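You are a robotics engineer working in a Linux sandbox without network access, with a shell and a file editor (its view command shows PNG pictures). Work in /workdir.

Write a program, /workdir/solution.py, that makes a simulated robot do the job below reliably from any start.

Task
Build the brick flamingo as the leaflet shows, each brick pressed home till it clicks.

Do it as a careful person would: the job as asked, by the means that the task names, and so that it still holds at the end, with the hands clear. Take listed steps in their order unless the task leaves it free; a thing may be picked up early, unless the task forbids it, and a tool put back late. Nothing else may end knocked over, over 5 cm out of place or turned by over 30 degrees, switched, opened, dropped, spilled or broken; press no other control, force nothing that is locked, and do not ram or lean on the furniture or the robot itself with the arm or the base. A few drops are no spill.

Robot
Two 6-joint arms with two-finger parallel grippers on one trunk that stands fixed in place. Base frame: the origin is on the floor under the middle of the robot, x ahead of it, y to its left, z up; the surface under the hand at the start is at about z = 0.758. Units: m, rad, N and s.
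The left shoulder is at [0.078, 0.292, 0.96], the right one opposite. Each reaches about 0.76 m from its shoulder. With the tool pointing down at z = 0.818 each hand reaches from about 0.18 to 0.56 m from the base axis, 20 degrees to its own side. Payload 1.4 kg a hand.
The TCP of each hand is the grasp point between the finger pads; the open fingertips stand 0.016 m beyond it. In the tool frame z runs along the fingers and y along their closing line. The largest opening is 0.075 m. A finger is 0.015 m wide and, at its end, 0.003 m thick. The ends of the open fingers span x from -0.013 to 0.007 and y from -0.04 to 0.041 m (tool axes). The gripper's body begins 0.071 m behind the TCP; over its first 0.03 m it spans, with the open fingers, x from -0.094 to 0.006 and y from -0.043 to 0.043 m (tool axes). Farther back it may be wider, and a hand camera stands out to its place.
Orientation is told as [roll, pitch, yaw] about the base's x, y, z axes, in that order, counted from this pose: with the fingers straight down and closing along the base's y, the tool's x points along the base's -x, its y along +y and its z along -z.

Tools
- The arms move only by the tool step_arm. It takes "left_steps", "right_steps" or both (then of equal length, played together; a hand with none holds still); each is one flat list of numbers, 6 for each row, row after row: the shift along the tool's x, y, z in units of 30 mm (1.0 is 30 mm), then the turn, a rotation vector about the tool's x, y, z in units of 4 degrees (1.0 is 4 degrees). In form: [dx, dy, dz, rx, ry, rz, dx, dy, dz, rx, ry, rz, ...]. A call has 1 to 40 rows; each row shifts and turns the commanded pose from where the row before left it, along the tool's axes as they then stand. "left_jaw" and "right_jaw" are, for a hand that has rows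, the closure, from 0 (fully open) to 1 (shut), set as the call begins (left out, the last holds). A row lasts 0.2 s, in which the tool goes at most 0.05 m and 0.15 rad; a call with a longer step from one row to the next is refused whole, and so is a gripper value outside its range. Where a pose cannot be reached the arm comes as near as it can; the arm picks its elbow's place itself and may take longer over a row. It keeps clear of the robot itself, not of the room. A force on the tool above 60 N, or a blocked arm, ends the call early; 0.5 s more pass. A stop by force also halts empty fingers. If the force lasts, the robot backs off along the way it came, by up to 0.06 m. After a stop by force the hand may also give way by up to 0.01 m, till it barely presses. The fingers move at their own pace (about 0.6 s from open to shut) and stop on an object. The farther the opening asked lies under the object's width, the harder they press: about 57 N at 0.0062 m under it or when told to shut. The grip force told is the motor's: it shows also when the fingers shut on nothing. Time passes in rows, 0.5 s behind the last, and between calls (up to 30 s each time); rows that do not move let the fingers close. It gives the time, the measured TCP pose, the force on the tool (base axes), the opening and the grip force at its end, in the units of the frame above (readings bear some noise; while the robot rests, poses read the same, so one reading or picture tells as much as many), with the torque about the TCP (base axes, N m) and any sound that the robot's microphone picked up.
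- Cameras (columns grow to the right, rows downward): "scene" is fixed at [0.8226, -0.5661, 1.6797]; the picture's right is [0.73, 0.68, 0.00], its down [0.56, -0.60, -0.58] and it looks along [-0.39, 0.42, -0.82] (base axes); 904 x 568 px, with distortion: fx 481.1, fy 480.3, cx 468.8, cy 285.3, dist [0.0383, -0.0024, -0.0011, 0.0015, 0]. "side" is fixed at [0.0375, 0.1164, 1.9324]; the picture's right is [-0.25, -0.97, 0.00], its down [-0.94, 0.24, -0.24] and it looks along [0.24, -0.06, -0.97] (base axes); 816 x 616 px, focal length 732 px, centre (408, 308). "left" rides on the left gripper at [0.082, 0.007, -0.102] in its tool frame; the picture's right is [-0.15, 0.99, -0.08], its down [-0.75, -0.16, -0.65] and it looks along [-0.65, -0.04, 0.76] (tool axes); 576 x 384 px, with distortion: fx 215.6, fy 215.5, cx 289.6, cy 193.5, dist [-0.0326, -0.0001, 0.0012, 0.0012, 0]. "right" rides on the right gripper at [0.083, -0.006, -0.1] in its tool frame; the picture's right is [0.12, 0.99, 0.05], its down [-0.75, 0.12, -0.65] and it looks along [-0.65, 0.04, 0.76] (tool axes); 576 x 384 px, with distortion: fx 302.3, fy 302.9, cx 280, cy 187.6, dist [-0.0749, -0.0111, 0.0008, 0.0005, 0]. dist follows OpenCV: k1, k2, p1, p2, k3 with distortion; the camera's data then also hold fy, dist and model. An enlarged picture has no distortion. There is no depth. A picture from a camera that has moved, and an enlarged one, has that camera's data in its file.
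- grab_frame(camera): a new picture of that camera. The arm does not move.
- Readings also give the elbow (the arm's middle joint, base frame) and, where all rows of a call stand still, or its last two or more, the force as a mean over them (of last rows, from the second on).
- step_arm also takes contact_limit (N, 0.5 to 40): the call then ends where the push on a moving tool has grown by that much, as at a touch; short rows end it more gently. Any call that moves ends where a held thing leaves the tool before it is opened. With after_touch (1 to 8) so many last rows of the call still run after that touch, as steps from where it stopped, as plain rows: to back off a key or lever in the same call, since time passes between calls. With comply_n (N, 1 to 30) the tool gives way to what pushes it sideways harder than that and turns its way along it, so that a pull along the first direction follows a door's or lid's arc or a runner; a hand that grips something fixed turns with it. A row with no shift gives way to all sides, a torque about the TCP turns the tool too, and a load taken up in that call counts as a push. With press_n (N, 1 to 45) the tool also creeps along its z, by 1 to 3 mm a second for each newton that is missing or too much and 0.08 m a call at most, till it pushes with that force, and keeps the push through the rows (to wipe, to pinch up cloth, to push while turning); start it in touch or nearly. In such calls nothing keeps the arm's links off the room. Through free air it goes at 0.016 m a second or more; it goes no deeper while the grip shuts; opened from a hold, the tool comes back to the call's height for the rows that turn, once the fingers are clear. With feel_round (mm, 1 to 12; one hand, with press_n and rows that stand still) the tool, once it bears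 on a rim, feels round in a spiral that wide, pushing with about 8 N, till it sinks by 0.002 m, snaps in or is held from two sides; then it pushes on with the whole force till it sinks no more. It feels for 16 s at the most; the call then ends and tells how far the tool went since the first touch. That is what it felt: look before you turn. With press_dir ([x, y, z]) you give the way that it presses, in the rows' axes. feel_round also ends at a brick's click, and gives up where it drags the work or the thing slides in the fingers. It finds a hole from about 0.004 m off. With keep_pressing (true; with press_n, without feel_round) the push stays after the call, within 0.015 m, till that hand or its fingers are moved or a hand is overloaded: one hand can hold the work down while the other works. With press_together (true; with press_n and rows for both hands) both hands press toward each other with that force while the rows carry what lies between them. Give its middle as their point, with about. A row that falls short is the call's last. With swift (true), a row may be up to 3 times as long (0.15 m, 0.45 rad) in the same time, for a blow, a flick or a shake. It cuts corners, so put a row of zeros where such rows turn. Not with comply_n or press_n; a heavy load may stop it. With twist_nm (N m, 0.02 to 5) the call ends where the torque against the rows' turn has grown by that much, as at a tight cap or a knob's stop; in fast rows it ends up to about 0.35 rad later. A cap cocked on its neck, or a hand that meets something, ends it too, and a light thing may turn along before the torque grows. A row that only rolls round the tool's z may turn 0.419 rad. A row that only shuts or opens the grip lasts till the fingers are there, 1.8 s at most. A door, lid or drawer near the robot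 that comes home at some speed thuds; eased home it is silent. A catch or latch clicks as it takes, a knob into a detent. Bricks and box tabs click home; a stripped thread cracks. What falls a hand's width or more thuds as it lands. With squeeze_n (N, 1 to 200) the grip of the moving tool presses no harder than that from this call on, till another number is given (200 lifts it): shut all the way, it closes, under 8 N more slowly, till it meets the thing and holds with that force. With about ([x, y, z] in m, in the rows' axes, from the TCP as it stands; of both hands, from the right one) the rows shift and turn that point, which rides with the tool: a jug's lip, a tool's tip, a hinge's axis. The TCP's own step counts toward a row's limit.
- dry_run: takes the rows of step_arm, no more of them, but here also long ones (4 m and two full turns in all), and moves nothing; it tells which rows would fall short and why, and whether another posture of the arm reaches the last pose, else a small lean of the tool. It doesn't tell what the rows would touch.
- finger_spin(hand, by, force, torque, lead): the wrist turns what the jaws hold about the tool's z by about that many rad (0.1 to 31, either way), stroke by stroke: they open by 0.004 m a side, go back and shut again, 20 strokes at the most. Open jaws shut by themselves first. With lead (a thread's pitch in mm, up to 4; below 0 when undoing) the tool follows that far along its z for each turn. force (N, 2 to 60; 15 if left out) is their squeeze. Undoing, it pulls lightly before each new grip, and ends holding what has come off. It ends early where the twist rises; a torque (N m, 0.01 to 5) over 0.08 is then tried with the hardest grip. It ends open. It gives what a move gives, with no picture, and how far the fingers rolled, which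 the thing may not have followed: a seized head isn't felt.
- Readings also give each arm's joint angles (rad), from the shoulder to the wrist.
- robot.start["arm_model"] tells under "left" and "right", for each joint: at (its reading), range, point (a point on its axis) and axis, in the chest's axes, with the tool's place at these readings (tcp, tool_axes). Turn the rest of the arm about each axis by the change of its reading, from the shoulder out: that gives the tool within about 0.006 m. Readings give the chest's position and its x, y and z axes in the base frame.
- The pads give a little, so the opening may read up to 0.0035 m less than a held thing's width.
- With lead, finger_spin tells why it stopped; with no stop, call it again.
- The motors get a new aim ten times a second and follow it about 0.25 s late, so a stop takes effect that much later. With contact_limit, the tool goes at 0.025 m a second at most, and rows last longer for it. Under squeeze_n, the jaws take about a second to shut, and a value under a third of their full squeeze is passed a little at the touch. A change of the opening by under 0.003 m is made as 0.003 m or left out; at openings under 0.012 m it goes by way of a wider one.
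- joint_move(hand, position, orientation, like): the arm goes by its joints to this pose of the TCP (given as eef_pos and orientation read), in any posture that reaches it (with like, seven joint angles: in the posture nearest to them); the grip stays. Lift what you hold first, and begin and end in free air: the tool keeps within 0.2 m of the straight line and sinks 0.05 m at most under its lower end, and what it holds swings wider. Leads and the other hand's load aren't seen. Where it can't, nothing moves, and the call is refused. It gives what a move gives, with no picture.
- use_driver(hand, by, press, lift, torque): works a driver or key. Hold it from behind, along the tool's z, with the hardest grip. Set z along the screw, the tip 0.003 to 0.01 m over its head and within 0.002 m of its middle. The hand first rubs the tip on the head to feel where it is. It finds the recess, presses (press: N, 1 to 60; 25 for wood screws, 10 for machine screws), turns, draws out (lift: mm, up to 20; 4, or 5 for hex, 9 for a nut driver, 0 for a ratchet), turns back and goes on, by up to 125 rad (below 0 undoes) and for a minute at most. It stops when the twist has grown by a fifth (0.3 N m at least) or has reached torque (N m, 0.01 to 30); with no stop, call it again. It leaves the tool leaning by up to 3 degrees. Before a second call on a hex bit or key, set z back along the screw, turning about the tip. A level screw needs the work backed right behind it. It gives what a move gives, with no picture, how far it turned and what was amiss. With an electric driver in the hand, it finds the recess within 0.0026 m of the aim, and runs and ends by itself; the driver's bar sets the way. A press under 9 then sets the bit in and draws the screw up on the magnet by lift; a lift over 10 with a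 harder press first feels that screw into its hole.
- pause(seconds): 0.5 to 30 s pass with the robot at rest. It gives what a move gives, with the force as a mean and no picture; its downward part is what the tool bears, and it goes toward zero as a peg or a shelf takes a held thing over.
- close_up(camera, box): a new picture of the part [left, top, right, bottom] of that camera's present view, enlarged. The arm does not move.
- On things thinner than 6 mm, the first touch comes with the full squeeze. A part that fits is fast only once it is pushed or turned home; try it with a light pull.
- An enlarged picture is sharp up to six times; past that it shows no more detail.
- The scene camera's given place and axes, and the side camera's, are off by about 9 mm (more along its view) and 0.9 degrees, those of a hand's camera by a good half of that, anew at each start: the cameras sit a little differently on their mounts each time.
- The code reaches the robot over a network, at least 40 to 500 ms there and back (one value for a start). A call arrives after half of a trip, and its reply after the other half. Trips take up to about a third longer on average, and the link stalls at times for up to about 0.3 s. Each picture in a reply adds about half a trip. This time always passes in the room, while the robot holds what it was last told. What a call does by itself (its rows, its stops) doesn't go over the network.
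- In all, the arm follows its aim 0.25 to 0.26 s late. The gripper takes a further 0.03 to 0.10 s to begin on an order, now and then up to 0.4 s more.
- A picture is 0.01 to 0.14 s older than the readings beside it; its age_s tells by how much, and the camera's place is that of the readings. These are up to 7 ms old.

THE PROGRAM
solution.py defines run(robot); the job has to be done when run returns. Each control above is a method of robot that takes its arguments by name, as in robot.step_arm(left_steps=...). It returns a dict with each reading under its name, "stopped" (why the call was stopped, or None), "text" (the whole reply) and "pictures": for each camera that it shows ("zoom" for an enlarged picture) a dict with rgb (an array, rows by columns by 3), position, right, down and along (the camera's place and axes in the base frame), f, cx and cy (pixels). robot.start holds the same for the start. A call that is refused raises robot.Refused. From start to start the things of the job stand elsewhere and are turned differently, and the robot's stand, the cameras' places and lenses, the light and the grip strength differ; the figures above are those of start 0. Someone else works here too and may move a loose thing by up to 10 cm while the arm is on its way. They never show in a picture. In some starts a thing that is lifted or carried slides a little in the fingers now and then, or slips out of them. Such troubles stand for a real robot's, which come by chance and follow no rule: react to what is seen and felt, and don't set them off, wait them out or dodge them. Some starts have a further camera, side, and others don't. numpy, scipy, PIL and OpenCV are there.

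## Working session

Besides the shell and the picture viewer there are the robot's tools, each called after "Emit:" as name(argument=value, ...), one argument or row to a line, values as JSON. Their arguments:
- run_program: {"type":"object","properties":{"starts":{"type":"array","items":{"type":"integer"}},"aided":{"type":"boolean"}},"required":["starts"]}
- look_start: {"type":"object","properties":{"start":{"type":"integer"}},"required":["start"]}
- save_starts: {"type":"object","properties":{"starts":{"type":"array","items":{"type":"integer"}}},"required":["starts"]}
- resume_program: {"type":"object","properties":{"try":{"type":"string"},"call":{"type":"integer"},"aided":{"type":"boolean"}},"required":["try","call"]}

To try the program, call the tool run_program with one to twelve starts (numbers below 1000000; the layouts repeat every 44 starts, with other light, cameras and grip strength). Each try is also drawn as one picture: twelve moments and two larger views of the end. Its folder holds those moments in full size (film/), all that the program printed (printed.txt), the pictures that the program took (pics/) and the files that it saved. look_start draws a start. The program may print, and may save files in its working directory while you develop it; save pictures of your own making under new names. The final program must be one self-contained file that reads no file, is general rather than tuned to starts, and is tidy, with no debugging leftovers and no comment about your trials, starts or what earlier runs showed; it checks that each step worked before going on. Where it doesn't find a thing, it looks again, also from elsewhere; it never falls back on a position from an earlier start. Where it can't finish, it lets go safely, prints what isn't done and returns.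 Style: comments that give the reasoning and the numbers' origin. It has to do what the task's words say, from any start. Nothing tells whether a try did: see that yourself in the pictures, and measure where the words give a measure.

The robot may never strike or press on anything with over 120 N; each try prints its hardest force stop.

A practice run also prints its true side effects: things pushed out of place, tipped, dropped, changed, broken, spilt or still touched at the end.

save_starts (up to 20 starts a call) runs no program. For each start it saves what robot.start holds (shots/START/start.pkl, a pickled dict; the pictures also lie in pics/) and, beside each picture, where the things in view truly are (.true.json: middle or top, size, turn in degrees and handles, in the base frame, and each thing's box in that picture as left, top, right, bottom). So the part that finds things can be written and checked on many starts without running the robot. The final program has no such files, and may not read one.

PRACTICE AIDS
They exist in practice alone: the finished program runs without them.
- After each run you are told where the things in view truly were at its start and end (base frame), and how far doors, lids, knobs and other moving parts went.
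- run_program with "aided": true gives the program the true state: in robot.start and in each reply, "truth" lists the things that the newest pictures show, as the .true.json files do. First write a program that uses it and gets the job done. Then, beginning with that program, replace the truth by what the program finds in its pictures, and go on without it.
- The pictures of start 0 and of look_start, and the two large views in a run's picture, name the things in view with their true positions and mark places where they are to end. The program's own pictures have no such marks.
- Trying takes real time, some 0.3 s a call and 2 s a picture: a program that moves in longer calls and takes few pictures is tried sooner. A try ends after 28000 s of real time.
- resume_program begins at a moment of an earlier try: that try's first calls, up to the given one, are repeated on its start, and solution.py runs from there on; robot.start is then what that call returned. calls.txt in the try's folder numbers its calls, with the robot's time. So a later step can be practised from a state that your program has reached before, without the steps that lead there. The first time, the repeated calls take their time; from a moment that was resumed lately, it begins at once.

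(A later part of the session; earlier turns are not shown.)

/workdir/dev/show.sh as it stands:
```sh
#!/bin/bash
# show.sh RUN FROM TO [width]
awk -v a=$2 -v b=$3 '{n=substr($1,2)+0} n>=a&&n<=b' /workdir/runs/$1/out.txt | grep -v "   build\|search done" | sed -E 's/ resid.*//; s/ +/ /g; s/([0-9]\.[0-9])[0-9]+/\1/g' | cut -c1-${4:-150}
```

```bash
cd /workdir && cat src/b_shapes.py src/d_find.py
```

```text
from a_geom import *


# ----------------------------------------------------------------------------
# Brick shapes
# ----------------------------------------------------------------------------

# Twice the usual toy-brick grid; stud and lip sizes are measured in close-ups.
PITCH = 16 * MM
BRICK_HEIGHT = 19.2 * MM
PLATE_HEIGHT = 6.4 * MM
PLAY = 0.3 * MM                # a brick's side stands this far inside its grid cell ...
ROUND_PLAY = 0.4 * MM          # ... and a round one's this far
STUD_HEIGHT = 4.2 * MM
STUD_RADIUS = 4.8 * MM
STUD_BEVEL = 0.2 * MM
HOLE_RADIUS = 3.1 * MM
SLOPE_LIP = 7.1 * MM           # upright rim at the foot of a slope
EDGE_STEP = 1.3 * MM           # spacing of the points that stand for an edge


class Convex:
    """A convex solid, kept as the planes of its faces."""

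    def __init__(self, corners):
        self.corners = np.asarray(corners, float)
        self.planes = np.unique(ConvexHull(self.corners).equations.round(7), axis=0)

    def hides(self, points, eye):
        """Which of the lines of sight from eye to the points pass through it."""
        height = points @ self.planes[:, :3].T + self.planes[:, 3] + 0.02 * MM
        rate = (eye - points) @ self.planes[:, :3].T
        t = -height / np.where(np.abs(rate) < 1e-12, 1e-12, rate)
        enter = np.where(rate < 0, t, 0).max(1)
        leave = np.where(rate >= 0, t, 1).min(1)
        return enter < leave


class Cylinders:
    """Upright cylinders of one size."""

    def __init__(self, centres, radius, bottom, top):
        self.centres = np.asarray(centres, float).reshape(-1, 2)
        self.radius, self.bottom, self.top = radius, bottom, top

    def hides(self, points, eye):
        ray = eye - points
        rise = np.where(np.abs(ray[:, 2]) < 1e-9, 1e-9, ray[:, 2])
        ends = (np.array([[self.bottom + 0.02 * MM], [self.top - 0.02 * MM]]) - points[:, 2]) / rise
        enter, leave = np.maximum(ends.min(0), 0), np.minimum(ends.max(0), 1)
        hidden = np.zeros(len(points), bool)
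        k = np.flatnonzero(enter < leave)
        dx, dy = (self.centres[:, i] - points[k, i, None] for i in (0, 1))
        rx, ry = ray[k, :1], ray[k, 1:2]
        t = np.clip((dx * rx + dy * ry) / (rx * rx + ry * ry + 1e-12), enter[k, None], leave[k, None])
        hidden[k] = (np.hypot(dx - t * rx, dy - t * ry) < self.radius - 0.05 * MM).any(1)
        return hidden

    def rims(self, height, radius=None):
        """Points and tangents of a level circle on each cylinder."""
        radius = radius or self.radius
        count = 4 * int(round(2 * np.pi * radius / EDGE_STEP / 4))
        angle = (np.arange(count) + 0.5) * 2 * np.pi / count
        outward = np.c_[np.cos(angle), np.sin(angle), np.zeros(count)]
        middles = np.c_[self.centres, np.full(len(self.centres), height)]
        points = (middles[:, None] + radius * outward).reshape(-1, 3)
        return points, np.tile(np.cross(EZ, outward), (len(middles), 1))

    def flanks(self, eye):
        """Points and tangents of the upright outlines as seen from eye."""
        toward = eye[:2] - self.centres
        ratio = np.minimum(self.radius / (np.linalg.norm(toward, axis=1, keepdims=True) + 1e-9), 1)
        toward = unit(toward)
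        across = toward[:, ::-1] * [-1, 1] * np.sqrt(1 - ratio ** 2)
        feet = np.vstack([self.centres + self.radius * (toward * ratio + s * across) for s in (1, -1)])
        heights = np.arange(self.bottom + EDGE_STEP, self.top - EDGE_STEP / 2, EDGE_STEP)
        points = np.c_[np.repeat(feet, len(heights), 0), np.tile(heights, len(feet))]
        return points, np.tile(EZ, (len(points), 1))


def straight_edge(a, b):
    count = max(1, int(round(norm(b - a) / EDGE_STEP)) - 1)
    share = (np.arange(count)[:, None] + 1) / (count + 1)
    return a + share * (b - a), np.tile(unit(b - a), (count, 1))


class Shape:
    """A kind of brick. Its frame lies in the middle of its underside, z up
    through the studs and x along the flamingo; a slope falls toward +x."""

    def __init__(self, name, colour, nx, ny, height=BRICK_HEIGHT, form="box"):
        self.name, self.colour, self.height, self.form = name, colour, height, form
        self.build = nx, ny, height, form
        self.half = a, b = np.array([nx, ny]) * PITCH / 2 - (ROUND_PLAY if form == "round" else PLAY)
        self.symmetry = 1 if form == "slope" else 4 if nx == ny else 2
        self.turns = spin(EZ, np.arange(self.symmetry) * 2 * np.pi / self.symmetry)   # all look alike
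        columns = range(1 if form == "slope" else nx)
        centres = [((i - (nx - 1) / 2) * PITCH, (j - (ny - 1) / 2) * PITCH)
                   for i in columns for j in range(ny)]
        self.studs = Cylinders(centres, STUD_RADIUS, height, height + STUD_HEIGHT)
        if form == "round":
            self.body = Cylinders([0, 0], a, 0, height)
            edges = [self.body.rims(0), self.body.rims(height)]
            self.corners = np.vstack([points[::3] for points, _ in edges])
        else:
            profile = [(-a, 0), (a, 0), (a, height), (-a, height)]
            if form == "slope":
                profile[2:3] = [(a, SLOPE_LIP), (0, height)]
            near, far = (np.array([(x, y, z) for x, z in profile]) for y in (-b, b))
            edges = [straight_edge(p, q) for p, q in zip(near, far)]
            edges += [straight_edge(side[i - 1], side[i]) for side in (near, far)
                      for i in range(len(profile))]
            self.corners = np.vstack([near, far])
            self.body = Convex(self.corners)
        self.body_points = sum(len(points) for points, _ in edges)
        edges += [self.studs.rims(height), self.studs.rims(self.studs.top, HOLE_RADIUS),
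                  self.studs.rims(self.studs.top - STUD_BEVEL, STUD_RADIUS - STUD_BEVEL)]
        self.points, self.tangents = (np.vstack(part) for part in zip(*edges))
        self.middle = np.array([0, 0, height / 2])
        self.sole = lattice(np.linspace(-a, a, nx + 1), np.linspace(-b, b, ny + 1), [0])
        self.reach = float(np.linalg.norm(self.corners[:, :2], axis=1).max())

    def solids(self, T):
        """Corners of the body and of a box round the studs."""
        low, high = self.studs.centres.min(0) - STUD_RADIUS, self.studs.centres.max(0) + STUD_RADIUS
        return [apply(T, self.corners), apply(T, lattice(*zip(low, high), [self.studs.top]))]

    def hides(self, points, eye):
        return self.body.hides(points, eye) | self.studs.hides(points, eye)

    def edges(self, eye):
        """Points and tangents of the edges that can be seen from eye, and
        which of them belong to studs."""
        points, tangents = self.points, self.tangents
        on_stud = np.arange(len(points)) >= self.body_points
        if self.form == "round":
            flank, upright = self.body.flanks(eye)
            points, tangents = np.vstack([points, flank]), np.vstack([tangents, upright])
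            on_stud = np.r_[on_stud, np.zeros(len(flank), bool)]
        seen = ~self.hides(points, eye)
        return points[seen], tangents[seen], on_stud[seen]


def nearest_turn(shape, T, reference):
    """Of the frames that describe the same brick, the one most like the reference."""
    return max(T @ shape.turns, key=lambda option: option[:3, 0] @ reference[:3, 0])


class Finger:
    """One finger in the tool's axes, with its pad in the plane y = 0."""

    # Measured in the hand cameras' pictures (mm): the outline that they see,
    # up the outer edge, over the tip and down the pad's far edge ...
    OUTLINE = [(5.5, 7.5, -7), (6.3, 2.9, 16), (6.3, 0, 16), (-4.8, 0, 16), (-18.6, 0, 0), (-39, 1.8, -20)]
    # ... and cross-sections as (z, far x, thickness); the near side is at x = 6.5.
    SECTIONS = [(16, -5, 3), (-7, -26, 8), (-40, -66, 26)]

    def __init__(self, side):
        nodes = np.array(self.OUTLINE) * [MM, side * MM, MM]
        edges = [straight_edge(a, b) for a, b in zip(nodes, nodes[1:])]
        self.points, self.tangents = (np.vstack(part) for part in zip(*edges))
        rings = [[(x, y, z + 0.5) for x in (7, far - 0.5) for y in (-0.3, thick + 0.5)]
                 for z, far, thick in self.SECTIONS]
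        self.pieces = [Convex(np.array(a + b) * [MM, side * MM, MM]) for a, b in zip(rings, rings[1:])]

    def hides(self, points, eye):
        return np.any([piece.hides(points, eye) for piece in self.pieces], axis=0)


class Jaws:
    """Both fingers at a given opening, in the tool's frame."""

    FINGERS = {side: Finger(side) for side in (1, -1)}

    def __init__(self, gap):
        self.placed = [(finger, side * gap / 2 * EY) for side, finger in self.FINGERS.items()]

    def hides(self, points, eye):
        return np.any([finger.hides(points - at, eye - at) for finger, at in self.placed], axis=0)

    def edges(self, eye):
        points = np.vstack([finger.points + at for finger, at in self.placed])
        return points, np.vstack([finger.tangents for finger, _ in self.placed]), np.zeros(len(points), bool)


BASE = Shape("base plate", "blue", 10, 6, PLATE_HEIGHT)
GREEN_PLATE = Shape("green 2x2 plate", "green", 2, 2, PLATE_HEIGHT)
ORANGE_ROUND = Shape("orange round brick", "orange", 2, 2, form="round")
PINK_6 = Shape("pink 2x6 brick", "pink", 6, 2)
PINK_4 = Shape("pink 2x4 brick", "pink", 4, 2)
PINK_3 = Shape("pink 2x3 brick", "pink", 3, 2)
PINK_ROUND = Shape("pink round brick", "pink", 2, 2, form="round")
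PINK_PLATE = Shape("pink 2x2 plate", "pink", 2, 2, PLATE_HEIGHT)
WHITE_SLOPE = Shape("white slope", "white", 2, 2, form="slope")
RED_SLOPE = Shape("red slope", "red", 2, 2, form="slope")
BLACK_SLOPE = Shape("black slope", "black", 2, 2, form="slope")
WHITE_1 = Shape("white 1x2 brick", "white", 1, 2)
SHAPES = (BASE, GREEN_PLATE, ORANGE_ROUND, PINK_6, PINK_4, PINK_3, PINK_ROUND, PINK_PLATE,
          WHITE_SLOPE, RED_SLOPE, BLACK_SLOPE, WHITE_1)


def slot_of(shape, column, row, layer, turned=False):
    """A brick and its frame on the base plate, from the first stud that it covers."""
    nx, ny = shape.build[:2]
    place = (column + nx / 2 - 5) * PITCH, (row + ny / 2 - 3) * PITCH, PLATE_HEIGHT + layer * BRICK_HEIGHT
    return shape, shift(*place) @ spin(EZ, np.pi * turned)


# The leaflet, one line for each of its steps. Of two neighbours in one step,
# the one that leaves the fingers more room goes on first.
FLAMINGO = [
    (BASE, np.eye(4)),
    slot_of(GREEN_PLATE, 0, 0, 0),
    slot_of(ORANGE_ROUND, 3, 2, 0), slot_of(ORANGE_ROUND, 6, 2, 0),
    slot_of(ORANGE_ROUND, 3, 2, 1), slot_of(ORANGE_ROUND, 6, 2, 1),
    slot_of(PINK_6, 2, 2, 2),
    slot_of(WHITE_SLOPE, 2, 2, 3, turned=True), slot_of(PINK_4, 4, 2, 3),
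    slot_of(PINK_ROUND, 6, 2, 4), slot_of(RED_SLOPE, 4, 2, 4, turned=True),
    slot_of(PINK_ROUND, 6, 2, 5),
    slot_of(PINK_3, 6, 2, 6),
    slot_of(WHITE_1, 6, 2, 7), slot_of(BLACK_SLOPE, 7, 2, 7),
    slot_of(PINK_PLATE, 6, 2, 8),
]
from c_fit import *


# ----------------------------------------------------------------------------
# Finding bricks: studs first, then the shape that carries them
# ----------------------------------------------------------------------------

WORK_AREA = np.array([[0.10, -0.80], [0.92, 0.80]])   # the table within the arms' reach
MAP_STEP = 0.6 * MM                                   # pixel size of the view from above

# Hue (degrees), saturation, and logarithm of the brightness against the surroundings:
# as the cameras usually show them, and how much light and colour cast make them vary.
COLOURS = {"pink": [(-22, 0.39, 0), (13, 0.08, 0.4)], "red": [(2, 0.76, -0.6), (7, 0.09, 0.4)],
           "orange": [(21, 0.8, -0.35), (6, 0.11, 0.4)], "green": [(75, 0.65, -0.4), (10, 0.13, 0.4)],
           "blue": [(208, 0.45, -0.1), (12, 0.1, 0.4)], "white": [(30, 0.09, 0.2), (90, 0.07, 0.3)],
           "black": [(30, 0.15, -1.3), (90, 0.12, 0.35)]}
FORMS = list({shape.build: shape for shape in SHAPES[1:]}.values())     # one of each, whatever its colour


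def on_level(picture, pixels, height):
    """Where the rays through these pixels meet a level plane."""
    rays = unit(picture.rays(pixels)) @ picture.camera[:3, :3].T
    eye = picture.camera[:3, 3]
    return eye + rays * (height - eye[2]) / np.minimum(rays[..., 2:], -0.3)


def lens(f, centre):
    return np.array([[f, 0, centre[0]], [0, f, centre[1]], [0, 0, 1]])


def from_above(picture, height, area):
    """The picture as its camera would take it when turned straight down, where
    all stud tops at this height are circles of one size. None if it shows
    nothing of the area."""
    seen = on_level(picture, lattice(*[np.linspace(0, n, 5) for n in picture.size]), height)[:, :2]
    low, high = np.maximum(seen.min(0), area[0]), np.minimum(seen.max(0), area[1])
    if (high - low).min() < 2 * PITCH:
        return None
    eye = picture.camera[:3, 3]
    camera = frame(np.diag([1.0, -1.0, -1.0]), eye)
    f, centre = (eye[2] - height) / MAP_STEP, np.array([eye[0] - low[0], high[1] - eye[1]]) / MAP_STEP
    warp = lens(picture.f, picture.centre) @ (inv(picture.camera) @ camera)[:3, :3] @ inv(lens(f, centre))
    source = picture.smooth(0.7) if picture.f > 1.5 * f else picture.rgb
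    rgb = cv2.warpPerspective(source, warp, tuple(((high - low) / MAP_STEP).astype(int)),
                              flags=cv2.INTER_LINEAR | cv2.WARP_INVERSE_MAP)
    return Picture(rgb, f, centre, camera)


def find_studs(view):
    """Middles and strengths of the double rings that hollow studs show from
    above; the middles as x + iy, in pixels from the point under the camera."""
    y, x = np.mgrid[-11:12, -11:12]
    radius, angle = np.hypot(x, y), np.arctan2(y, x)
    rings = sum(np.exp(-0.5 * ((radius - r / MAP_STEP) / 0.7) ** 2) / r
                for r in (STUD_RADIUS - STUD_BEVEL, HOLE_RADIUS - STUD_BEVEL))
    field = view.directions(0)
    match = sum(cv2.filter2D(field[..., k], -1, rings / rings.sum() * wave(2 * angle))
                for k, wave in enumerate((np.cos, np.sin)))
    rows, columns = np.nonzero((match > 0.33) & (match == cv2.dilate(match, np.ones((21, 21)))))
    return (np.c_[columns, rows] - view.centre) @ [1, -1j], match[rows, columns]


def stud_grids(studs, strength):
    """Groups of studs that stand on one square grid, each as {cell: stud's index}."""
    pitch = PITCH / MAP_STEP
    pairs = np.argwhere(np.triu(np.abs(np.abs(studs[:, None] - studs) / pitch - 1) < 0.17))
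    taken = set()
    for i, j in sorted(pairs, key=lambda pair: -strength[pair].min()):
        if i in taken or j in taken:
            continue
        grid, queue, step = {0j: i, 1 + 0j: j}, [0j, 1 + 0j], studs[j] - studs[i]
        for cell in queue:
            for way in (1, 1j, -1, -1j):
                here = studs[grid[cell]]
                ahead = here - studs[grid[cell - way]] if cell - way in grid else step * way
                miss = np.abs(studs - here - ahead)
                if cell + way not in grid and miss.min() < 0.17 * pitch and miss.argmin() not in grid.values():
                    grid[cell + way] = miss.argmin()
                    queue.append(cell + way)
        if len(grid) > 2:
            taken.update(grid.values())
        yield grid


def kind_of(form, outline, pose):
    """Of the bricks with this form, the one whose colour lies inside the outline; or None."""
    picture, pixels = outline.picture, outline.draw(pose)[0]
    # Most weight goes to the sides: tops mirror the lamps and look pale.
    rim = pixels[~outline.on_stud]
    rgb, around = (np.median(sample(picture.rgb, [rim + share * (rim.mean(0) - rim) for share in shares]),
                             axis=(0, 1), keepdims=True) for shares in ((0.1, 0.2, 0.35), (-0.3, -0.6)))
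    hue, saturation, _ = cv2.cvtColor(rgb / 255, cv2.COLOR_RGB2HSV)[0, 0]
    values = np.array([wrap(hue - 60, 360) + 60, saturation, np.log((rgb.mean() + 1) / (around.mean() + 1))])
    odd = {name: np.square((values - usual) / spread).sum() for name, (usual, spread) in COLOURS.items()}
    kind = min((kind for kind in SHAPES if kind.build == form.build), key=lambda kind: odd[kind.colour])
    return kind if odd[kind.colour] < min(*odd.values(), 17) + 8 else None


def placements(grid, studs, strength, view, forms):
    """The (shape, frame in the room) pairs that would explain a grid of studs."""
    options = []
    for shape in forms:
        own = shape.studs.centres @ [1, 1j]
        cells = np.round((own - own[0]) / PITCH)
        for way in (1, 1j, -1, -1j)[:4 // shape.symmetry]:
            for origin in {seen - cell * way for seen in grid for cell in cells}:
                pairs = [(k, grid[at]) for k, at in enumerate(origin + cells * way) if at in grid]
                if len(pairs) >= 2:
                    mine, theirs = np.array(pairs).T
                    support = strength[theirs].sum() - 0.3 * len(pairs) - 0.1 * (len(own) - len(pairs))
                    options.append((support, shape, own[mine], studs[theirs]))
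    options.sort(key=lambda option: -option[0])
    for support, shape, own, seen in options[:8]:
        if support > options[0][0] - 0.3:
            # The grid's apparent size tells how far below the camera it lies.
            gain, origin = np.linalg.lstsq(np.vander(own, 2), seen, rcond=None)[0]
            middle = origin / abs(gain)
            place = view.camera[:3, 3] + [middle.real, middle.imag, -view.f / abs(gain) - shape.studs.top]
            yield shape, shift(*place) @ turn(EZ * np.angle(gain))


class Sighting:
    """A brick as one picture shows it; its shape is None where the picture doesn't bear it out."""

    def __init__(self, picture, form, guess):
        pose = inv(picture.camera) @ guess
        trust = belief(15 * MM, np.array([6, 6, 10]) * DEG)
        self.fit = fit = Fit(picture, [(form, np.eye(4))], pose, prior=(pose, trust))
        self.pose, self.evidence = picture.camera @ fit.pose, fit.evidence
        self.score = min(fit.outline.score(fit.pose, part) for part in (fit.outline.on_stud, ~fit.outline.on_stud))
        # Seen edge-on, any long line would pass for a row of studs.
        steep = unit(inv(fit.pose)[:3, 3] - form.height * EZ)[2] > np.sin(24 * DEG)
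        good = self.score > 0.5 and steep and fit.outline.share > 0.45
        self.shape = kind_of(form, fit.outline, fit.pose) if good else None


def at_height(picture, guess, height):
    """The guess moved along its line of sight to this height; None if that is far.
    From afar a grid's size says little; the table's height says more."""
    eye = picture.camera[:3, 3]
    ray = guess[:3, 3] - eye
    if abs(height - guess[2, 3]) < 0.12 * abs(ray[2]) and unit(ray)[2] < -0.4:
        return frame(guess[:3, :3], eye + ray * (height - eye[2]) / ray[2])
    return None


def recognise(picture, table, area=WORK_AREA):
    """All bricks that lie studs up in a picture, best first."""
    view = from_above(picture, table + 22 * MM, area)
    if view is None:
        return []
    studs, strength = find_studs(view)
    found = []
    for grid in stud_grids(studs, strength):
        ranked = []
        for shape, guess in placements(grid, studs, strength, view, FORMS if len(grid) <= 16 else []):
            guess = at_height(picture, guess, np.clip(guess[2, 3], table - 8 * MM, table + 12 * MM))
            if guess is not None:
                pose = inv(picture.camera) @ guess
                score, pose = Outline(picture, [(shape, np.eye(4))], pose, most=400).slide(pose, 1 * MM, 1.5)
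                ranked.append((score, shape, picture.camera @ pose))
        ranked.sort(key=lambda option: -option[0])
        tried = [Sighting(picture, shape, guess) for score, shape, guess in ranked[:4]
                 if score > max(0.2, 0.6 * ranked[0][0])]
        found += sorted((sighting for sighting in tried if sighting.shape), key=lambda sighting: sighting.evidence)[-1:]
    return sorted(found, key=lambda sighting: -sighting.evidence)


def locate(picture, parts, guess, radius, screens=(), trust=None):
    """Fit a group of bricks that lies within radius of a guessed frame in the room."""
    pose = inv(picture.camera) @ guess
    step = max(2.0, radius * picture.f / pose[2, 3] / 12)
    pose = Outline(picture, parts, pose, screens, most=700).slide(pose, radius, step)[1]
    prior = None if trust is None else (pose, trust)
    rough = Fit(picture, parts, pose, screens, prior, blur=max(3.0, 1.2 * MM * picture.f / pose[2, 3]))
    return Fit(picture, parts, rough.pose, screens, prior, blur=1.5)


def locate_brick(picture, shape, guess, radius):
    """One stud off, most edges of a long brick still match; so those places are tried, too."""
    parts = [(shape, np.eye(4))]
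    fit, most = locate(picture, parts, guess, radius), (shape.build[0] - 1) // 2
    others = [Fit(picture, parts, fit.pose @ shift(studs * PITCH)) for studs in range(-most, most + 1) if studs]
    return max([fit] + [other for other in others if other.score > fit.score], key=lambda option: option.evidence)


def locate_level(picture, parts, guess, radius, screens=()):
    """The same for the model. Held level at first, it can't tip till one layer passes for the next."""
    level = locate(picture, parts, guess, radius, screens, belief(10 * MM, np.array([0.1, 0.1, 5]) * DEG))
    return Fit(picture, parts, level.pose, screens, blur=1.5)


def best_fit(fits, enough):
    """The first of the fits that scores well enough, or else the best."""
    tried = []
    for fit in fits:
        tried.append(fit)
        if fit.score > enough:
            break
    return max(tried, key=lambda fit: fit.score)


def recognise_build(picture, table, parts, like, screens=()):
    """The fit of the base plate and the parts on it, wherever in the picture; or None."""
    view = from_above(picture, table + BASE.studs.top, WORK_AREA)
    if view is None:
        return None
    studs, strength = find_studs(view)
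    guesses = [at_height(picture, guess, np.clip(guess[2, 3], table - 30 * MM, table + 30 * MM))
               for grid in stud_grids(studs, strength) if len(grid) > 12
               for _, guess in placements(grid, studs, strength, view, [BASE])]
    fits = [locate(picture, parts, nearest_turn(BASE, guess, like) @ way, 2 * MM, screens)
            for guess in guesses if guess is not None for way in BASE.turns[:1 + (len(parts) > 2)]]
    # One stud off, most studs still match; the plate's rim does not.
    rims = [fit.outline.score(fit.pose, ~fit.outline.on_stud) for fit in fits]
    trace("   build", [(fit.score, rim) for fit, rim in zip(fits, rims)])  # DEV
    good = [(fit.score + rim, fit) for fit, rim in zip(fits, rims) if min(fit.score, rim) > 0.45]
    return max(good, key=lambda option: option[0])[1] if good else None
```

```bash
cd /workdir && cat dev/rig.py dev/use.sh dev/ed.py dev/st.py; cat /tmp/reach.py; grep -n "^def \|^class \|^    def " src/a_geom.py src/c_fit.py
```

```text
"""dev helpers: logging proxy and a plain arm driver"""
import sys, pickle, time, numpy as np
sys.path.insert(0,'/workdir/src')
from a_geom import *
np.set_printoptions(precision=2,suppress=True,linewidth=170)
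class Log:
    def __init__(s,robot):
        s.robot=robot; s.start=robot.start; s.Refused=robot.Refused; s.f=open('log.pkl','wb'); s.g=open('notes.pkl','wb'); s.n=0
        pickle.dump(('start',{},robot.start),s.f)
    def note(s,tag,data): pickle.dump((tag,data),s.g); s.g.flush()
    def __getattr__(s,name):
        def call(**k):
            r=getattr(s.robot,name)(**k); s.n+=1
            pickle.dump((name,k,dict(r,pictures={c:dict(p,rgb=None,png=cv2.imencode('.jpg',np.asarray(p['rgb'])[...,::-1],[cv2.IMWRITE_JPEG_QUALITY,98,cv2.IMWRITE_JPEG_SAMPLING_FACTOR,cv2.IMWRITE_JPEG_SAMPLING_FACTOR_444])[1]) for c,p in (r.get('pictures') or {}).items()},n=s.n)),s.f); s.f.flush(); return r
        return call
def read_log(d):
    out=[]
    with open(f'/workdir/runs/{d}/log.pkl','rb') as f:
        while True:
            try: out.append(pickle.load(f))
            except EOFError: return out
def pose(r,h): return frame(Rotation.from_euler('xyz',r[h+'_orientation']).as_matrix(),r[h+'_eef_pos'])@FINGERS_DOWN
class Plain:
    def __init__(s,robot,h):
        s.robot=robot; s.h=h
        st=robot.start
        am=st.get('arm_model') or pickle.load(open('/workdir/shots/0/start.pkl','rb'))['arm_model']
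        s.kin=Kinematics(am[h],[0,0,.96]); s.C=pose(st,h); s.M=s.C.copy(); s.r=st
    def send(s,path,jaw=None,**k):
        rows=[]; p=s.C
        for T in path:
            v=to_twist(inv(p)@T); p=T; rows+=list(v[:3]/.03)+list(v[3:]/(4*DEG))
        k[s.h+'_steps']=[float(x) for x in rows]
        if jaw is not None: k[s.h+'_jaw']=jaw
        s.r=s.robot.step_arm(**k); s.C=p.copy(); s.M=pose(s.r,s.h); return s.r
    def line(s,T,step=.035,ang=.12):
        v=to_twist(inv(s.C)@T); n=int(max(1,np.ceil(norm(v[:3])/step),np.ceil(norm(v[3:])/ang)))
        return [blend(s.C,T,(i+1)/n) for i in range(n)]
    def go(s,T,step=.035,**k): return s.send(s.line(T,step),**k)
    def err(s,T=None):
        T=s.C if T is None else T
        return np.r_[(s.M[:3,3]-T[:3,3])/MM, rotvec_of(s.M@inv(T))/DEG]
def tool(x,y,z,yaw=0,pitch=0,roll=0): return shift(x,y,z)@turn(EZ*yaw*DEG)@turn(EY*pitch*DEG)@turn(EX*roll*DEG)@FINGERS_DOWN
def project(p,X):
    d=np.asarray(X)-p['position']; z=d@p['along']
    return np.stack([p['cx']+p['f']*(d@p['right'])/z,p['cy']+p['f']*(d@p['down'])/z],-1)

def notes(d,tag):
    with open(f'/workdir/runs/{d}/notes.pkl','rb') as f:
        while True:
            try: t,k=pickle.load(f)
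            except EOFError: return
            if t==tag: yield k
def calls(d): return {r.get('n',i):(name,k,r) for i,(name,k,r) in enumerate(read_log(d))}
def zoom(C,n):
    p=C[n][2]['pictures']['zoom']; return dict(p,rgb=cv2.imdecode(p['png'],1)[...,::-1]) if 'png' in p else p
#!/bin/bash
# use.sh            -> solution.py runs the dev program from the start
# use.sh RUN CALL   -> solution.py resumes from the state kept at that call
cd /workdir
if [ -z "$1" ]; then B="    M.run(robot)"; else B="    robot.n=$2; devtools.restore('$1',$2,M.Builder).build()"; fi
cat > solution.py <<X
import os; os.environ['OMP_NUM_THREADS']=os.environ['OPENBLAS_NUM_THREADS']='1'
import sys; sys.path.insert(0,'/workdir/dev')
from rig import Log
import devtools, cv2, $(ls src/[a-z]_*.py | tail -1 | xargs basename | sed s/.py//) as M
cv2.setNumThreads(1)
def run(robot):
    robot=devtools.S.robot=Log(robot)
$B
X
def sub(f,a,b):
    f='/workdir/src/'+[x for x in __import__('os').listdir('/workdir/src') if x.startswith(f+'_') and x.endswith('.py')][0]
    s=open(f).read(); assert s.count(a)==1,(f,a,s.count(a)); open(f,'w').write(s.replace(a,b))

def cut(f,a,b,new=''):
    """replace from a up to (not including) b"""
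    import glob
    f=glob.glob(f'/workdir/src/{f}_*.py')[0]; s=open(f).read(); assert s.count(a)==1,(a,s.count(a)); i=s.index(a); j=s.index(b,i) if b else len(s); open(f,'w').write(s[:i]+new+s[j:]); return s[i:j]
"""offline state loader"""
import sys; sys.path.insert(0,'/workdir/dev')
from cal_data import *
from viz import *
import devtools, k_build
from k_build import *
def state(run,n,C=None):
    devtools.S.robot=Fake(C or {0:read_first(run)}); j=devtools.restore(run,n,Builder); devtools.S.robot=None; return j
def read_first(run):
    with open(f'/workdir/runs/{run}/log.pkl','rb') as f: return pickle.load(f)
def mapview(run,B,extra=None,w=900,crop=None):
    colours=list(notes(run,'chart'))[-1]['colours']
    im=colours[...,::-1].copy(); im[B.clutter>0]=(im[B.clutter>0]*.4+np.array([0,0,150])).astype(np.uint8)
    cv2.drawContours(im,cv2.findContours(B.top,cv2.RETR_EXTERNAL,cv2.CHAIN_APPROX_SIMPLE)[0],-1,(255,255,0),1)
    for s in B.fixed[:1]: cv2.polylines(im,[cv2.convexHull(cells_of(s))],True,(255,0,0),2)
    for sh,T in [(b.shape,b.pose) for b in B.loose]+[(BASE,B.plate)]+(extra or []): cv2.polylines(im,[cv2.convexHull(cells_of(apply(T,sh.corners)))],True,(0,255,0),2)
    im=np.ascontiguousarray(im.transpose(1,0,2)[::-1,::-1]); return cv2.resize(im,(w,w*im.shape[0]//im.shape[1]),interpolation=cv2.INTER_AREA)
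devtools.S.quiet=False
import sys,time; sys.path.insert(0,'/workdir/dev'); t=time.time()
from cal_data import *
print('import',time.time()-t)
import shots
class R: pass
seen={}
for s in shots.starts(): seen.setdefault(s%44,s)
def setup(s):
    r=R(); r.start=shots.load(s); arms=[Arm(r,h) for h in('left','right')]; tr=truth(s)
    b=Bench(); b.plate=[T for sh,T in tr if sh is BASE][0]; b.table=b.plate[2,3]; b.fixed=[]
    b.loose=[Brick(sh,T) for sh,T in tr if sh is not BASE]
    b.top=paint(blank_map(),np.vstack([apply(T,sh.sole) for sh,T in tr]),1)
    return b,arms
if __name__=='__main__':
  for l,s in sorted(seen.items()):
    b,arms=setup(s); t=time.time(); move,cl=best_slide(b,arms); t1=time.time(); w=[c.brick.shape.name for c in walled_in(b,arms)]; t2=time.time()
    hard=[]
    for br in b.loose:
        c=picking_cost(arms,br,b.relief(without=[br]),b).min((1,2))
        if c.min()>4: hard.append((br.shape.name,br.pose[:2,3].round(2).tolist(),int(c.argmin()),round(float(c.min()),1)))
    if hard or w or move.any(): print(l,len(b.loose),(move[:2]*100).round(),len(cl),w,hard,'%.1f %.1f'%(t1-t,t2-t1))
src/a_geom.py:20:def frame(rotation=None, position=(0, 0, 0)):
src/a_geom.py:28:def shift(x=0.0, y=0.0, z=0.0):
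src/a_geom.py:32:def turn(rotvec):
src/a_geom.py:36:def spin(axis, angle):
src/a_geom.py:44:def rotvec_of(T):
src/a_geom.py:48:def inv(T):
src/a_geom.py:52:def apply(T, points):
src/a_geom.py:58:def unit(v):
src/a_geom.py:62:def norm(v):
src/a_geom.py:66:def bell(vectors, width):
src/a_geom.py:70:def lattice(*axes):
src/a_geom.py:75:def from_twist(v):
src/a_geom.py:80:def to_twist(T):
src/a_geom.py:84:def yaw_of(T):
src/a_geom.py:88:def tilt_of(T):
src/a_geom.py:92:def upright(T):
src/a_geom.py:96:def wrap(angle, period=2 * np.pi):
src/a_geom.py:100:def straight_way(*frames):
src/a_geom.py:117:class Kinematics:
src/a_geom.py:126:    def __init__(self, model, chest):
src/a_geom.py:146:    def links(self, q):
src/a_geom.py:154:    def forward(self, q):
src/a_geom.py:157:    def torques(self, q, point, force):
src/a_geom.py:162:    def inverse(self, T):
src/c_fit.py:8:def told_frame(data):
src/c_fit.py:14:def picture_from(data, camera=None, screens=()):
src/c_fit.py:19:class Picture:
src/c_fit.py:22:    def __init__(self, rgb, f, centre, camera, screens=()):
src/c_fit.py:30:    def project(self, points):
src/c_fit.py:33:    def rays(self, pixels):
src/c_fit.py:37:    def inside(self, pixels, margin=2):
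src/c_fit.py:40:    def smooth(self, sigma):
src/c_fit.py:45:    def faint(self, brightness):
src/c_fit.py:49:    def directions(self, spread):
src/c_fit.py:65:def sample(image, pixels):
src/c_fit.py:71:class Outline:
src/c_fit.py:78:    def __init__(self, picture, parts, pose, screens=(), most=2500):
src/c_fit.py:96:    def __len__(self):
src/c_fit.py:99:    def draw(self, pose):
src/c_fit.py:106:    def agreement(self, pose, offsets=((0, 0),), spread=0):
src/c_fit.py:114:    def score(self, pose, chosen=slice(None)):
src/c_fit.py:121:    def slide(self, pose, radius, step=2.0):
src/c_fit.py:135:    def nearby_edges(self, pixels, normals, reach):
src/c_fit.py:155:def belief(*spreads):
src/c_fit.py:160:class Fit:
src/c_fit.py:167:    def __init__(self, picture, parts, pose, screens=(), prior=None, blur=3.0):
src/c_fit.py:180:    def improve(self, width, expected, trust):
```

```bash
cd /workdir && python3 dev/heard.py 027 2>&1 | cut -c1-260; cat dev/devtools.py; cat dev/heard.py
```

```text
start16 1 2 3 4 5(299:click, pop) 5 6 7 8 9 10 11 12 13 14 15(657:pop) 15 15(675:click, click)
start17 1 2 3 4 5 6 7 8 9 10 11 12 13 14(746:pop, click) 15(807:click, click)
start18 1 2 3 4 5 6 7 8 9 10 11 12 13 14 15
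start20 1 2 3 4 5 6 7 8 9 10 11 12 13 14 15
start21 1 2 3 4 5 6 7 8 9 10 11 12 13 14 15
start32 1 2 3 4 5 6 7(548:pop) 7 8 9(635:click, click, pop, click) 10(677:pop) 10 11 11 12 12 13
start33 1 2 3 4 5 6(374:pop, click) 6 7(437:click, pop, click) 8 9 10 11 12 13 14(694:pop, click) 14(696:pop, click, click) 15
_start4 1 2 3 4
start57 1 2 3 4 5 6 7 8 9 10 11 12 13 14 15
start58 1 2 3 4 5 6 7 8 9 10 11 12 13 14 15
_start6 1 2 3 4 5 6 7 8 9 10 11(482:click, pop, click, pop, click, pop, click) 12 13 14 15
_start8 1 1(157:pop)
"""tracing used only by lines marked DEV"""
import pickle, time, numpy as np, cv2
np.set_printoptions(precision=2,suppress=True,linewidth=200)
class S: out=None; robot=None; t0=time.time(); n=0; quiet=False
def fmt(a):
    if isinstance(a,(float,np.floating)): return '%.3g'%a if abs(a)<100 else '%.0f'%a
    if isinstance(a,np.ndarray) and a.ndim==1 and a.dtype.kind=='f': return '['+' '.join('%.2f'%v if abs(v)<10 else '%.0f'%v for v in a)+']'
    if isinstance(a,(list,tuple)): return '('+' '.join(fmt(v) for v in a)+')'
    return str(a)
def trace(*a):
    if S.robot is None:
        if not S.quiet: print(*map(fmt,a))
        return
    if S.out is None: S.out=open('out.txt','w')
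    print('#%d'%S.robot.n,*map(fmt,a),file=S.out,flush=True)
def keep(tag,**data):
    """store data; pictures are stored by the number of the call that took them"""
    if S.robot is not None: S.robot.note(tag,data)
def mmdeg(T):
    return np.r_[T[:3,3]*1000,np.degrees(cv2.Rodrigues(T[:3,:3])[0].ravel())]
import zlib, io, sys
class P(pickle.Pickler):
    def persistent_id(s,o):
        if o is S.robot: return 'robot'
        if o is S.robot.Refused: return 'refused'
        if type(o).__name__=='Shape': return o.name
class U(pickle.Unpickler):
    def persistent_load(s,k):
        import b_shapes
        return S.robot if k=='robot' else getattr(S.robot,'Refused',KeyError) if k=='refused' else {x.name:x for x in b_shapes.SHAPES}[k]
def checkpoint(job):
    if S.robot is None: return
    b=io.BytesIO(); P(b).dump(job.__dict__); keep('state',n=S.robot.n,blob=zlib.compress(b.getvalue(),1)); trace('-- state, built',len(job.bench.built)-1,'t',time.time()-S.t0,'cpu',time.process_time())
def restore(run,n,cls):
    from rig import notes
    blob=[k['blob'] for k in notes(run,'state') if k['n']==n or n is None][-1]
    job=cls.__new__(cls); job.__dict__.update(U(io.BytesIO(zlib.decompress(blob))).load()); return job
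import sys,re,glob; sys.path.insert(0,'/workdir/dev')
from rig import *
for d in sorted(glob.glob(f'/workdir/runs/{sys.argv[1]}*')):
    b=[int(n) for n in re.findall(r'#(\d+) BUILT',open(d+'/out.txt').read())]
    print(d[-7:],*[f"{sum(x<n for x in b)+1}"+('' if r['heard']=='click' else f"({n}:{r['heard']})") for n,(name,k,r) in calls(d.split('/')[-1]).items() if r.get('heard')])
```

```bash
cd /workdir && dev/show.sh 027_start16 294 306; dev/show.sh 027_start16 640 680; dev/show.sh 027_start17 740 752;  dev/show.sh 027_start17 800 812; dev/show.sh 027_start8 150 160
```

```text
#294 measure 0.7 0.9 off [-1.8 0.4 8.4 0.0 0.5 0.1] slip [0.0 -0.0 -0.0] place [0.2 -0.0 0.0 -0.0] F 0.7
#294 hover 3 miss 0.6 [-0.2 0.5 4.2 -0.0 -0.0 0.1]
#295 landed
#296 measure 0.7 0.9 off [-0.0 0.2 3.7 0.1 0.0 0.0] slip [-0.0 0.0 -0.0] place [0.0 0.7 -0.4 0.0] F 2.2
#297 press 12 
#298 measure 0.7 0.9 off [-0.0 0.2 0.7 0.1 -0.0 -0.1] slip [-0.0 -0.0 0.0] place [-0.1 -0.3 0.5 -0.0] F 2.5
#299 press 26 click
#300 measure 0.7 0.9 off [-0.0 0.2 0.6 0.0 0.0 -0.2] slip [0.0 -0.0 0.0] place [-0.3 0.1 0.2 0.0] F 2.2
#303 BUILT 5
#303 -- state, built 5 t 691 cpu 49.3
#303 slide plan 0.4 [0.0 0.0 0.0] 0.4 7.9 0
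#303 plan (1.4)
#303 pick left pink 2x6 brick [520 398 764] lean [0.0] twist 0 pad [-8.0 0.0 13] [0.2 1.2 -0.9 -0.3 -0.0 0.1]
#305 again pink 2x6 brick 0.9 True [-2.7 0.7 -1.0] 0.2 ((pink 2x6 brick 350)) 350
#640 measure 0.8 0.8 off [7.6 1.2 4.8 0.9 -0.5 -0.3] slip [0.0 0.0 0.0] place [-2.8 0.9 -0.7 -0.2] F 0.5
#640 hover 0 miss 7.6 [7.3 1.4 4.2 0.9 -0.5 -0.4]
#642 measure 0.9 0.9 off [0.2 -0.8 3.8 -0.3 -0.0 0.2] slip [-0.0 -0.0 -0.0] place [-0.1 -0.1 0.0 -0.0] F -0.5
#642 hover 1 miss 0.9 [-0.1 -0.8 4.2 -0.3 -0.0 0.2]
#644 measure 0.9 0.9 off [-0.0 -0.2 7.0 -0.3 0.2 -0.2] slip [-0.0 -0.0 -0.0] place [-0.2 0.1 0.4 0.0] F 1
#644 hover 2 miss 0.4 [-0.2 0.2 4.1 -0.0 0.1 -0.2]
#645 landed
#646 measure 0.9 0.9 off [-0.0 -0.3 5.4 -0.3 0.2 -0.2] slip [0.0 0.0 -0.0] place [-0.3 0.2 -0.7 0.0] F 0.4
#647 press 12 click
#648 measure 0.7 0.8 off [0.1 -0.0 -0.4 0.1 0.2 -0.1] slip [0.0 0.0 0.0] place [0.0 0.2 0.1 -0.1] F 1.8
#651 BUILT 14
#651 -- state, built 14 t 1593 cpu 93.3
#651 slide plan 0.4 [0.0 0.0 0.0] 0.4 5.2 0
#651 plan (2.8)
#651 pick left pink 2x2 plate [546 308 762] lean [20] twist 0 pad [0.0 0.0 12] [-0.0 0.8 -0.1 -0.9 0.1 0.5]
#653 again pink 2x2 plate 0.9 True [0.9 0.0 1.9] 0.6 ((pink 2x2 plate 132)) 132
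#655 down 0.8 [-0.8 -3.1 -1.3] [0.1 1.5 3.7]
#658 settled [0.3 0.9 -0.6]
#661 hold 0.8 [0.7 -0.0 0.6 -0.6 -0.1 -0.1] 30.8
#661 deliver [inf 1.9 inf inf] inf
#663 attach left pink 2x2 plate [-0.3 0.6 -0.4 -0.5 0.1 0.3] lean 20.1
#665 hold 0.9 [0.8 -0.0 0.5 0.0 -0.1 -0.0] 30.6
#666 measure 0.8 0.7 off [-1.7 -0.2 33 -0.2 -0.8 0.0] slip [0.3 0.3 0.1] place [2.4 -0.8 -1.2 0.0] F -3.5
#668 measure 0.8 0.8 off [0.8 -0.4 4.9 -0.0 -0.1 -0.0] slip [-0.0 0.0 -0.0] place [-2.5 1.9 1.1 -0.1] F 5.8
#668 hover 0 miss 1.0 [1.0 -0.1 4.2 -0.1 -0.2 -0.0]
#670 measure 0.8 0.8 off [2.9 -1.9 4.7 -0.0 -0.3 0.0] slip [-0.0 0.0 -0.0] place [-0.7 -0.0 -0.0 0.0] F 4.9
#670 hover 1 miss 3.5 [3.1 -1.6 4.1 -0.0 -0.4 0.0]
#672 measure 0.8 0.8 off [0.5 0.1 4.2 -0.1 0.4 0.1] slip [-0.0 0.0 -0.0] place [0.1 -0.1 0.2 0.0] F 3.6
#672 hover 2 miss 0.8 [0.6 0.4 4.2 -0.1 0.4 0.1]
#673 landed
#674 measure 0.8 0.8 off [0.5 0.1 3.9 -0.1 0.4 0.1] slip [0.0 -0.0 -0.0] place [-0.0 -0.0 -0.5 0.0] F 3
#675 press 12 click
#676 measure 0.8 0.8 off [0.8 0.0 0.6 -0.3 0.0 -0.0] slip [-0.0 0.0 -0.0] place [0.8 -0.2 -0.0 -0.0] F 2
#679 BUILT 15
#741 measure 0.6 0.7 off [-0.0 0.1 7.8 -0.1 0.6 0.2] slip [0.0 -0.0 0.0] place [-0.3 -0.3 -0.2 0.0] F -0.5
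#741 hover 1 miss 0.7 [0.2 0.5 4.1 0.1 0.1 0.2]
#742 landed
#743 measure 0.6 0.7 off [-0.1 0.1 3.9 0.0 0.2 0.1] slip [0.0 -0.0 0.0] place [-0.4 -0.0 -0.1 0.1] F 1.2
#744 press 12 
#745 measure 0.6 0.7 off [0.0 -0.1 2.3 0.1 0.1 0.1] slip [0.0 -0.0 0.0] place [-0.2 0.3 0.3 0.0] F 3.8
#746 press 26 click
#747 measure 0.7 0.7 off [0.0 -0.2 -0.1 0.0 -0.5 0.2] slip [-0.0 0.0 0.0] place [0.6 -0.5 -0.1 0.0] F 3.1
#750 BUILT 14
#750 -- state, built 14 t 1808 cpu 109
#750 plan (5.1)
#750 pick right pink 2x2 plate [613 -432 767] lean [30] twist 0 pad [0.0 0.0 13] [-0.2 1.0 -0.4 -1.0 -0.0 -0.0]
#800 measure 0.7 0.7 off [-0.4 0.3 4.2 0.3 0.0 0.2] slip [0.0 0.0 0.0] place [-0.4 -0.1 0.5 0.0] F 1.7
#800 hover 1 miss 0.8 [-0.6 0.2 4.2 0.3 0.0 0.2]
#802 measure 0.7 0.7 off [0.1 0.4 3.7 0.1 -0.0 -0.4] slip [-0.0 0.0 0.0] place [-0.1 0.2 0.3 0.2] F 3.9
#802 hover 2 miss 0.4 [-0.0 0.2 4.2 0.0 -0.0 -0.4]
#803 landed
#804 measure 0.7 0.7 off [0.1 0.4 3.5 0.1 -0.0 -0.5] slip [-0.0 0.0 0.0] place [-0.0 -0.1 -0.5 -0.0] F 3.9
#805 press 12 
#806 measure 0.7 0.7 off [0.1 0.4 2.7 -0.0 -0.0 -0.7] slip [0.0 0.0 -0.0] place [-0.5 -0.1 -0.1 0.0] F 3.7
#807 press 26 click
#808 measure 0.7 0.8 off [0.0 0.0 -0.1 -0.2 -0.0 -0.7] slip [0.0 0.0 -0.0] place [0.5 0.1 0.2 0.1] F 2.1
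#811 BUILT 15
#150 measure 0.8 0.8 off [-0.4 -0.8 4.1 -0.5 1.0 -0.7] slip [0.0 -0.0 -0.0] place [-3.6 -1.5 -0.5 0.8] F 3.1
#151 press 12 
#152 measure 0.8 0.8 off [-0.5 -0.7 4.3 -0.5 1.5 -1.4] slip [-0.0 0.0 -0.0] place [-3.1 -0.0 0.6 0.3] F 1.3
#154 press 26 
#155 measure 0.9 0.8 off [-0.0 -0.1 2.7 0.1 -0.7 0.2] slip [0.6 0.2 -2.5] place [-0.0 -0.2 -0.4 -1.5] F 1.4
#156 INTERRUPTED the right arm stopped: stopped in row 40 (right hand): the arm was blocked (hand on something outside); the commanded pose is now the
#157 -- state, built 0 t 329 cpu 28.4
#158 hold 0.8 [-0.0 0.0 0.0 0.0 0.6 -0.2] 30.6
#158 deliver [inf 8.1 inf inf] inf
```

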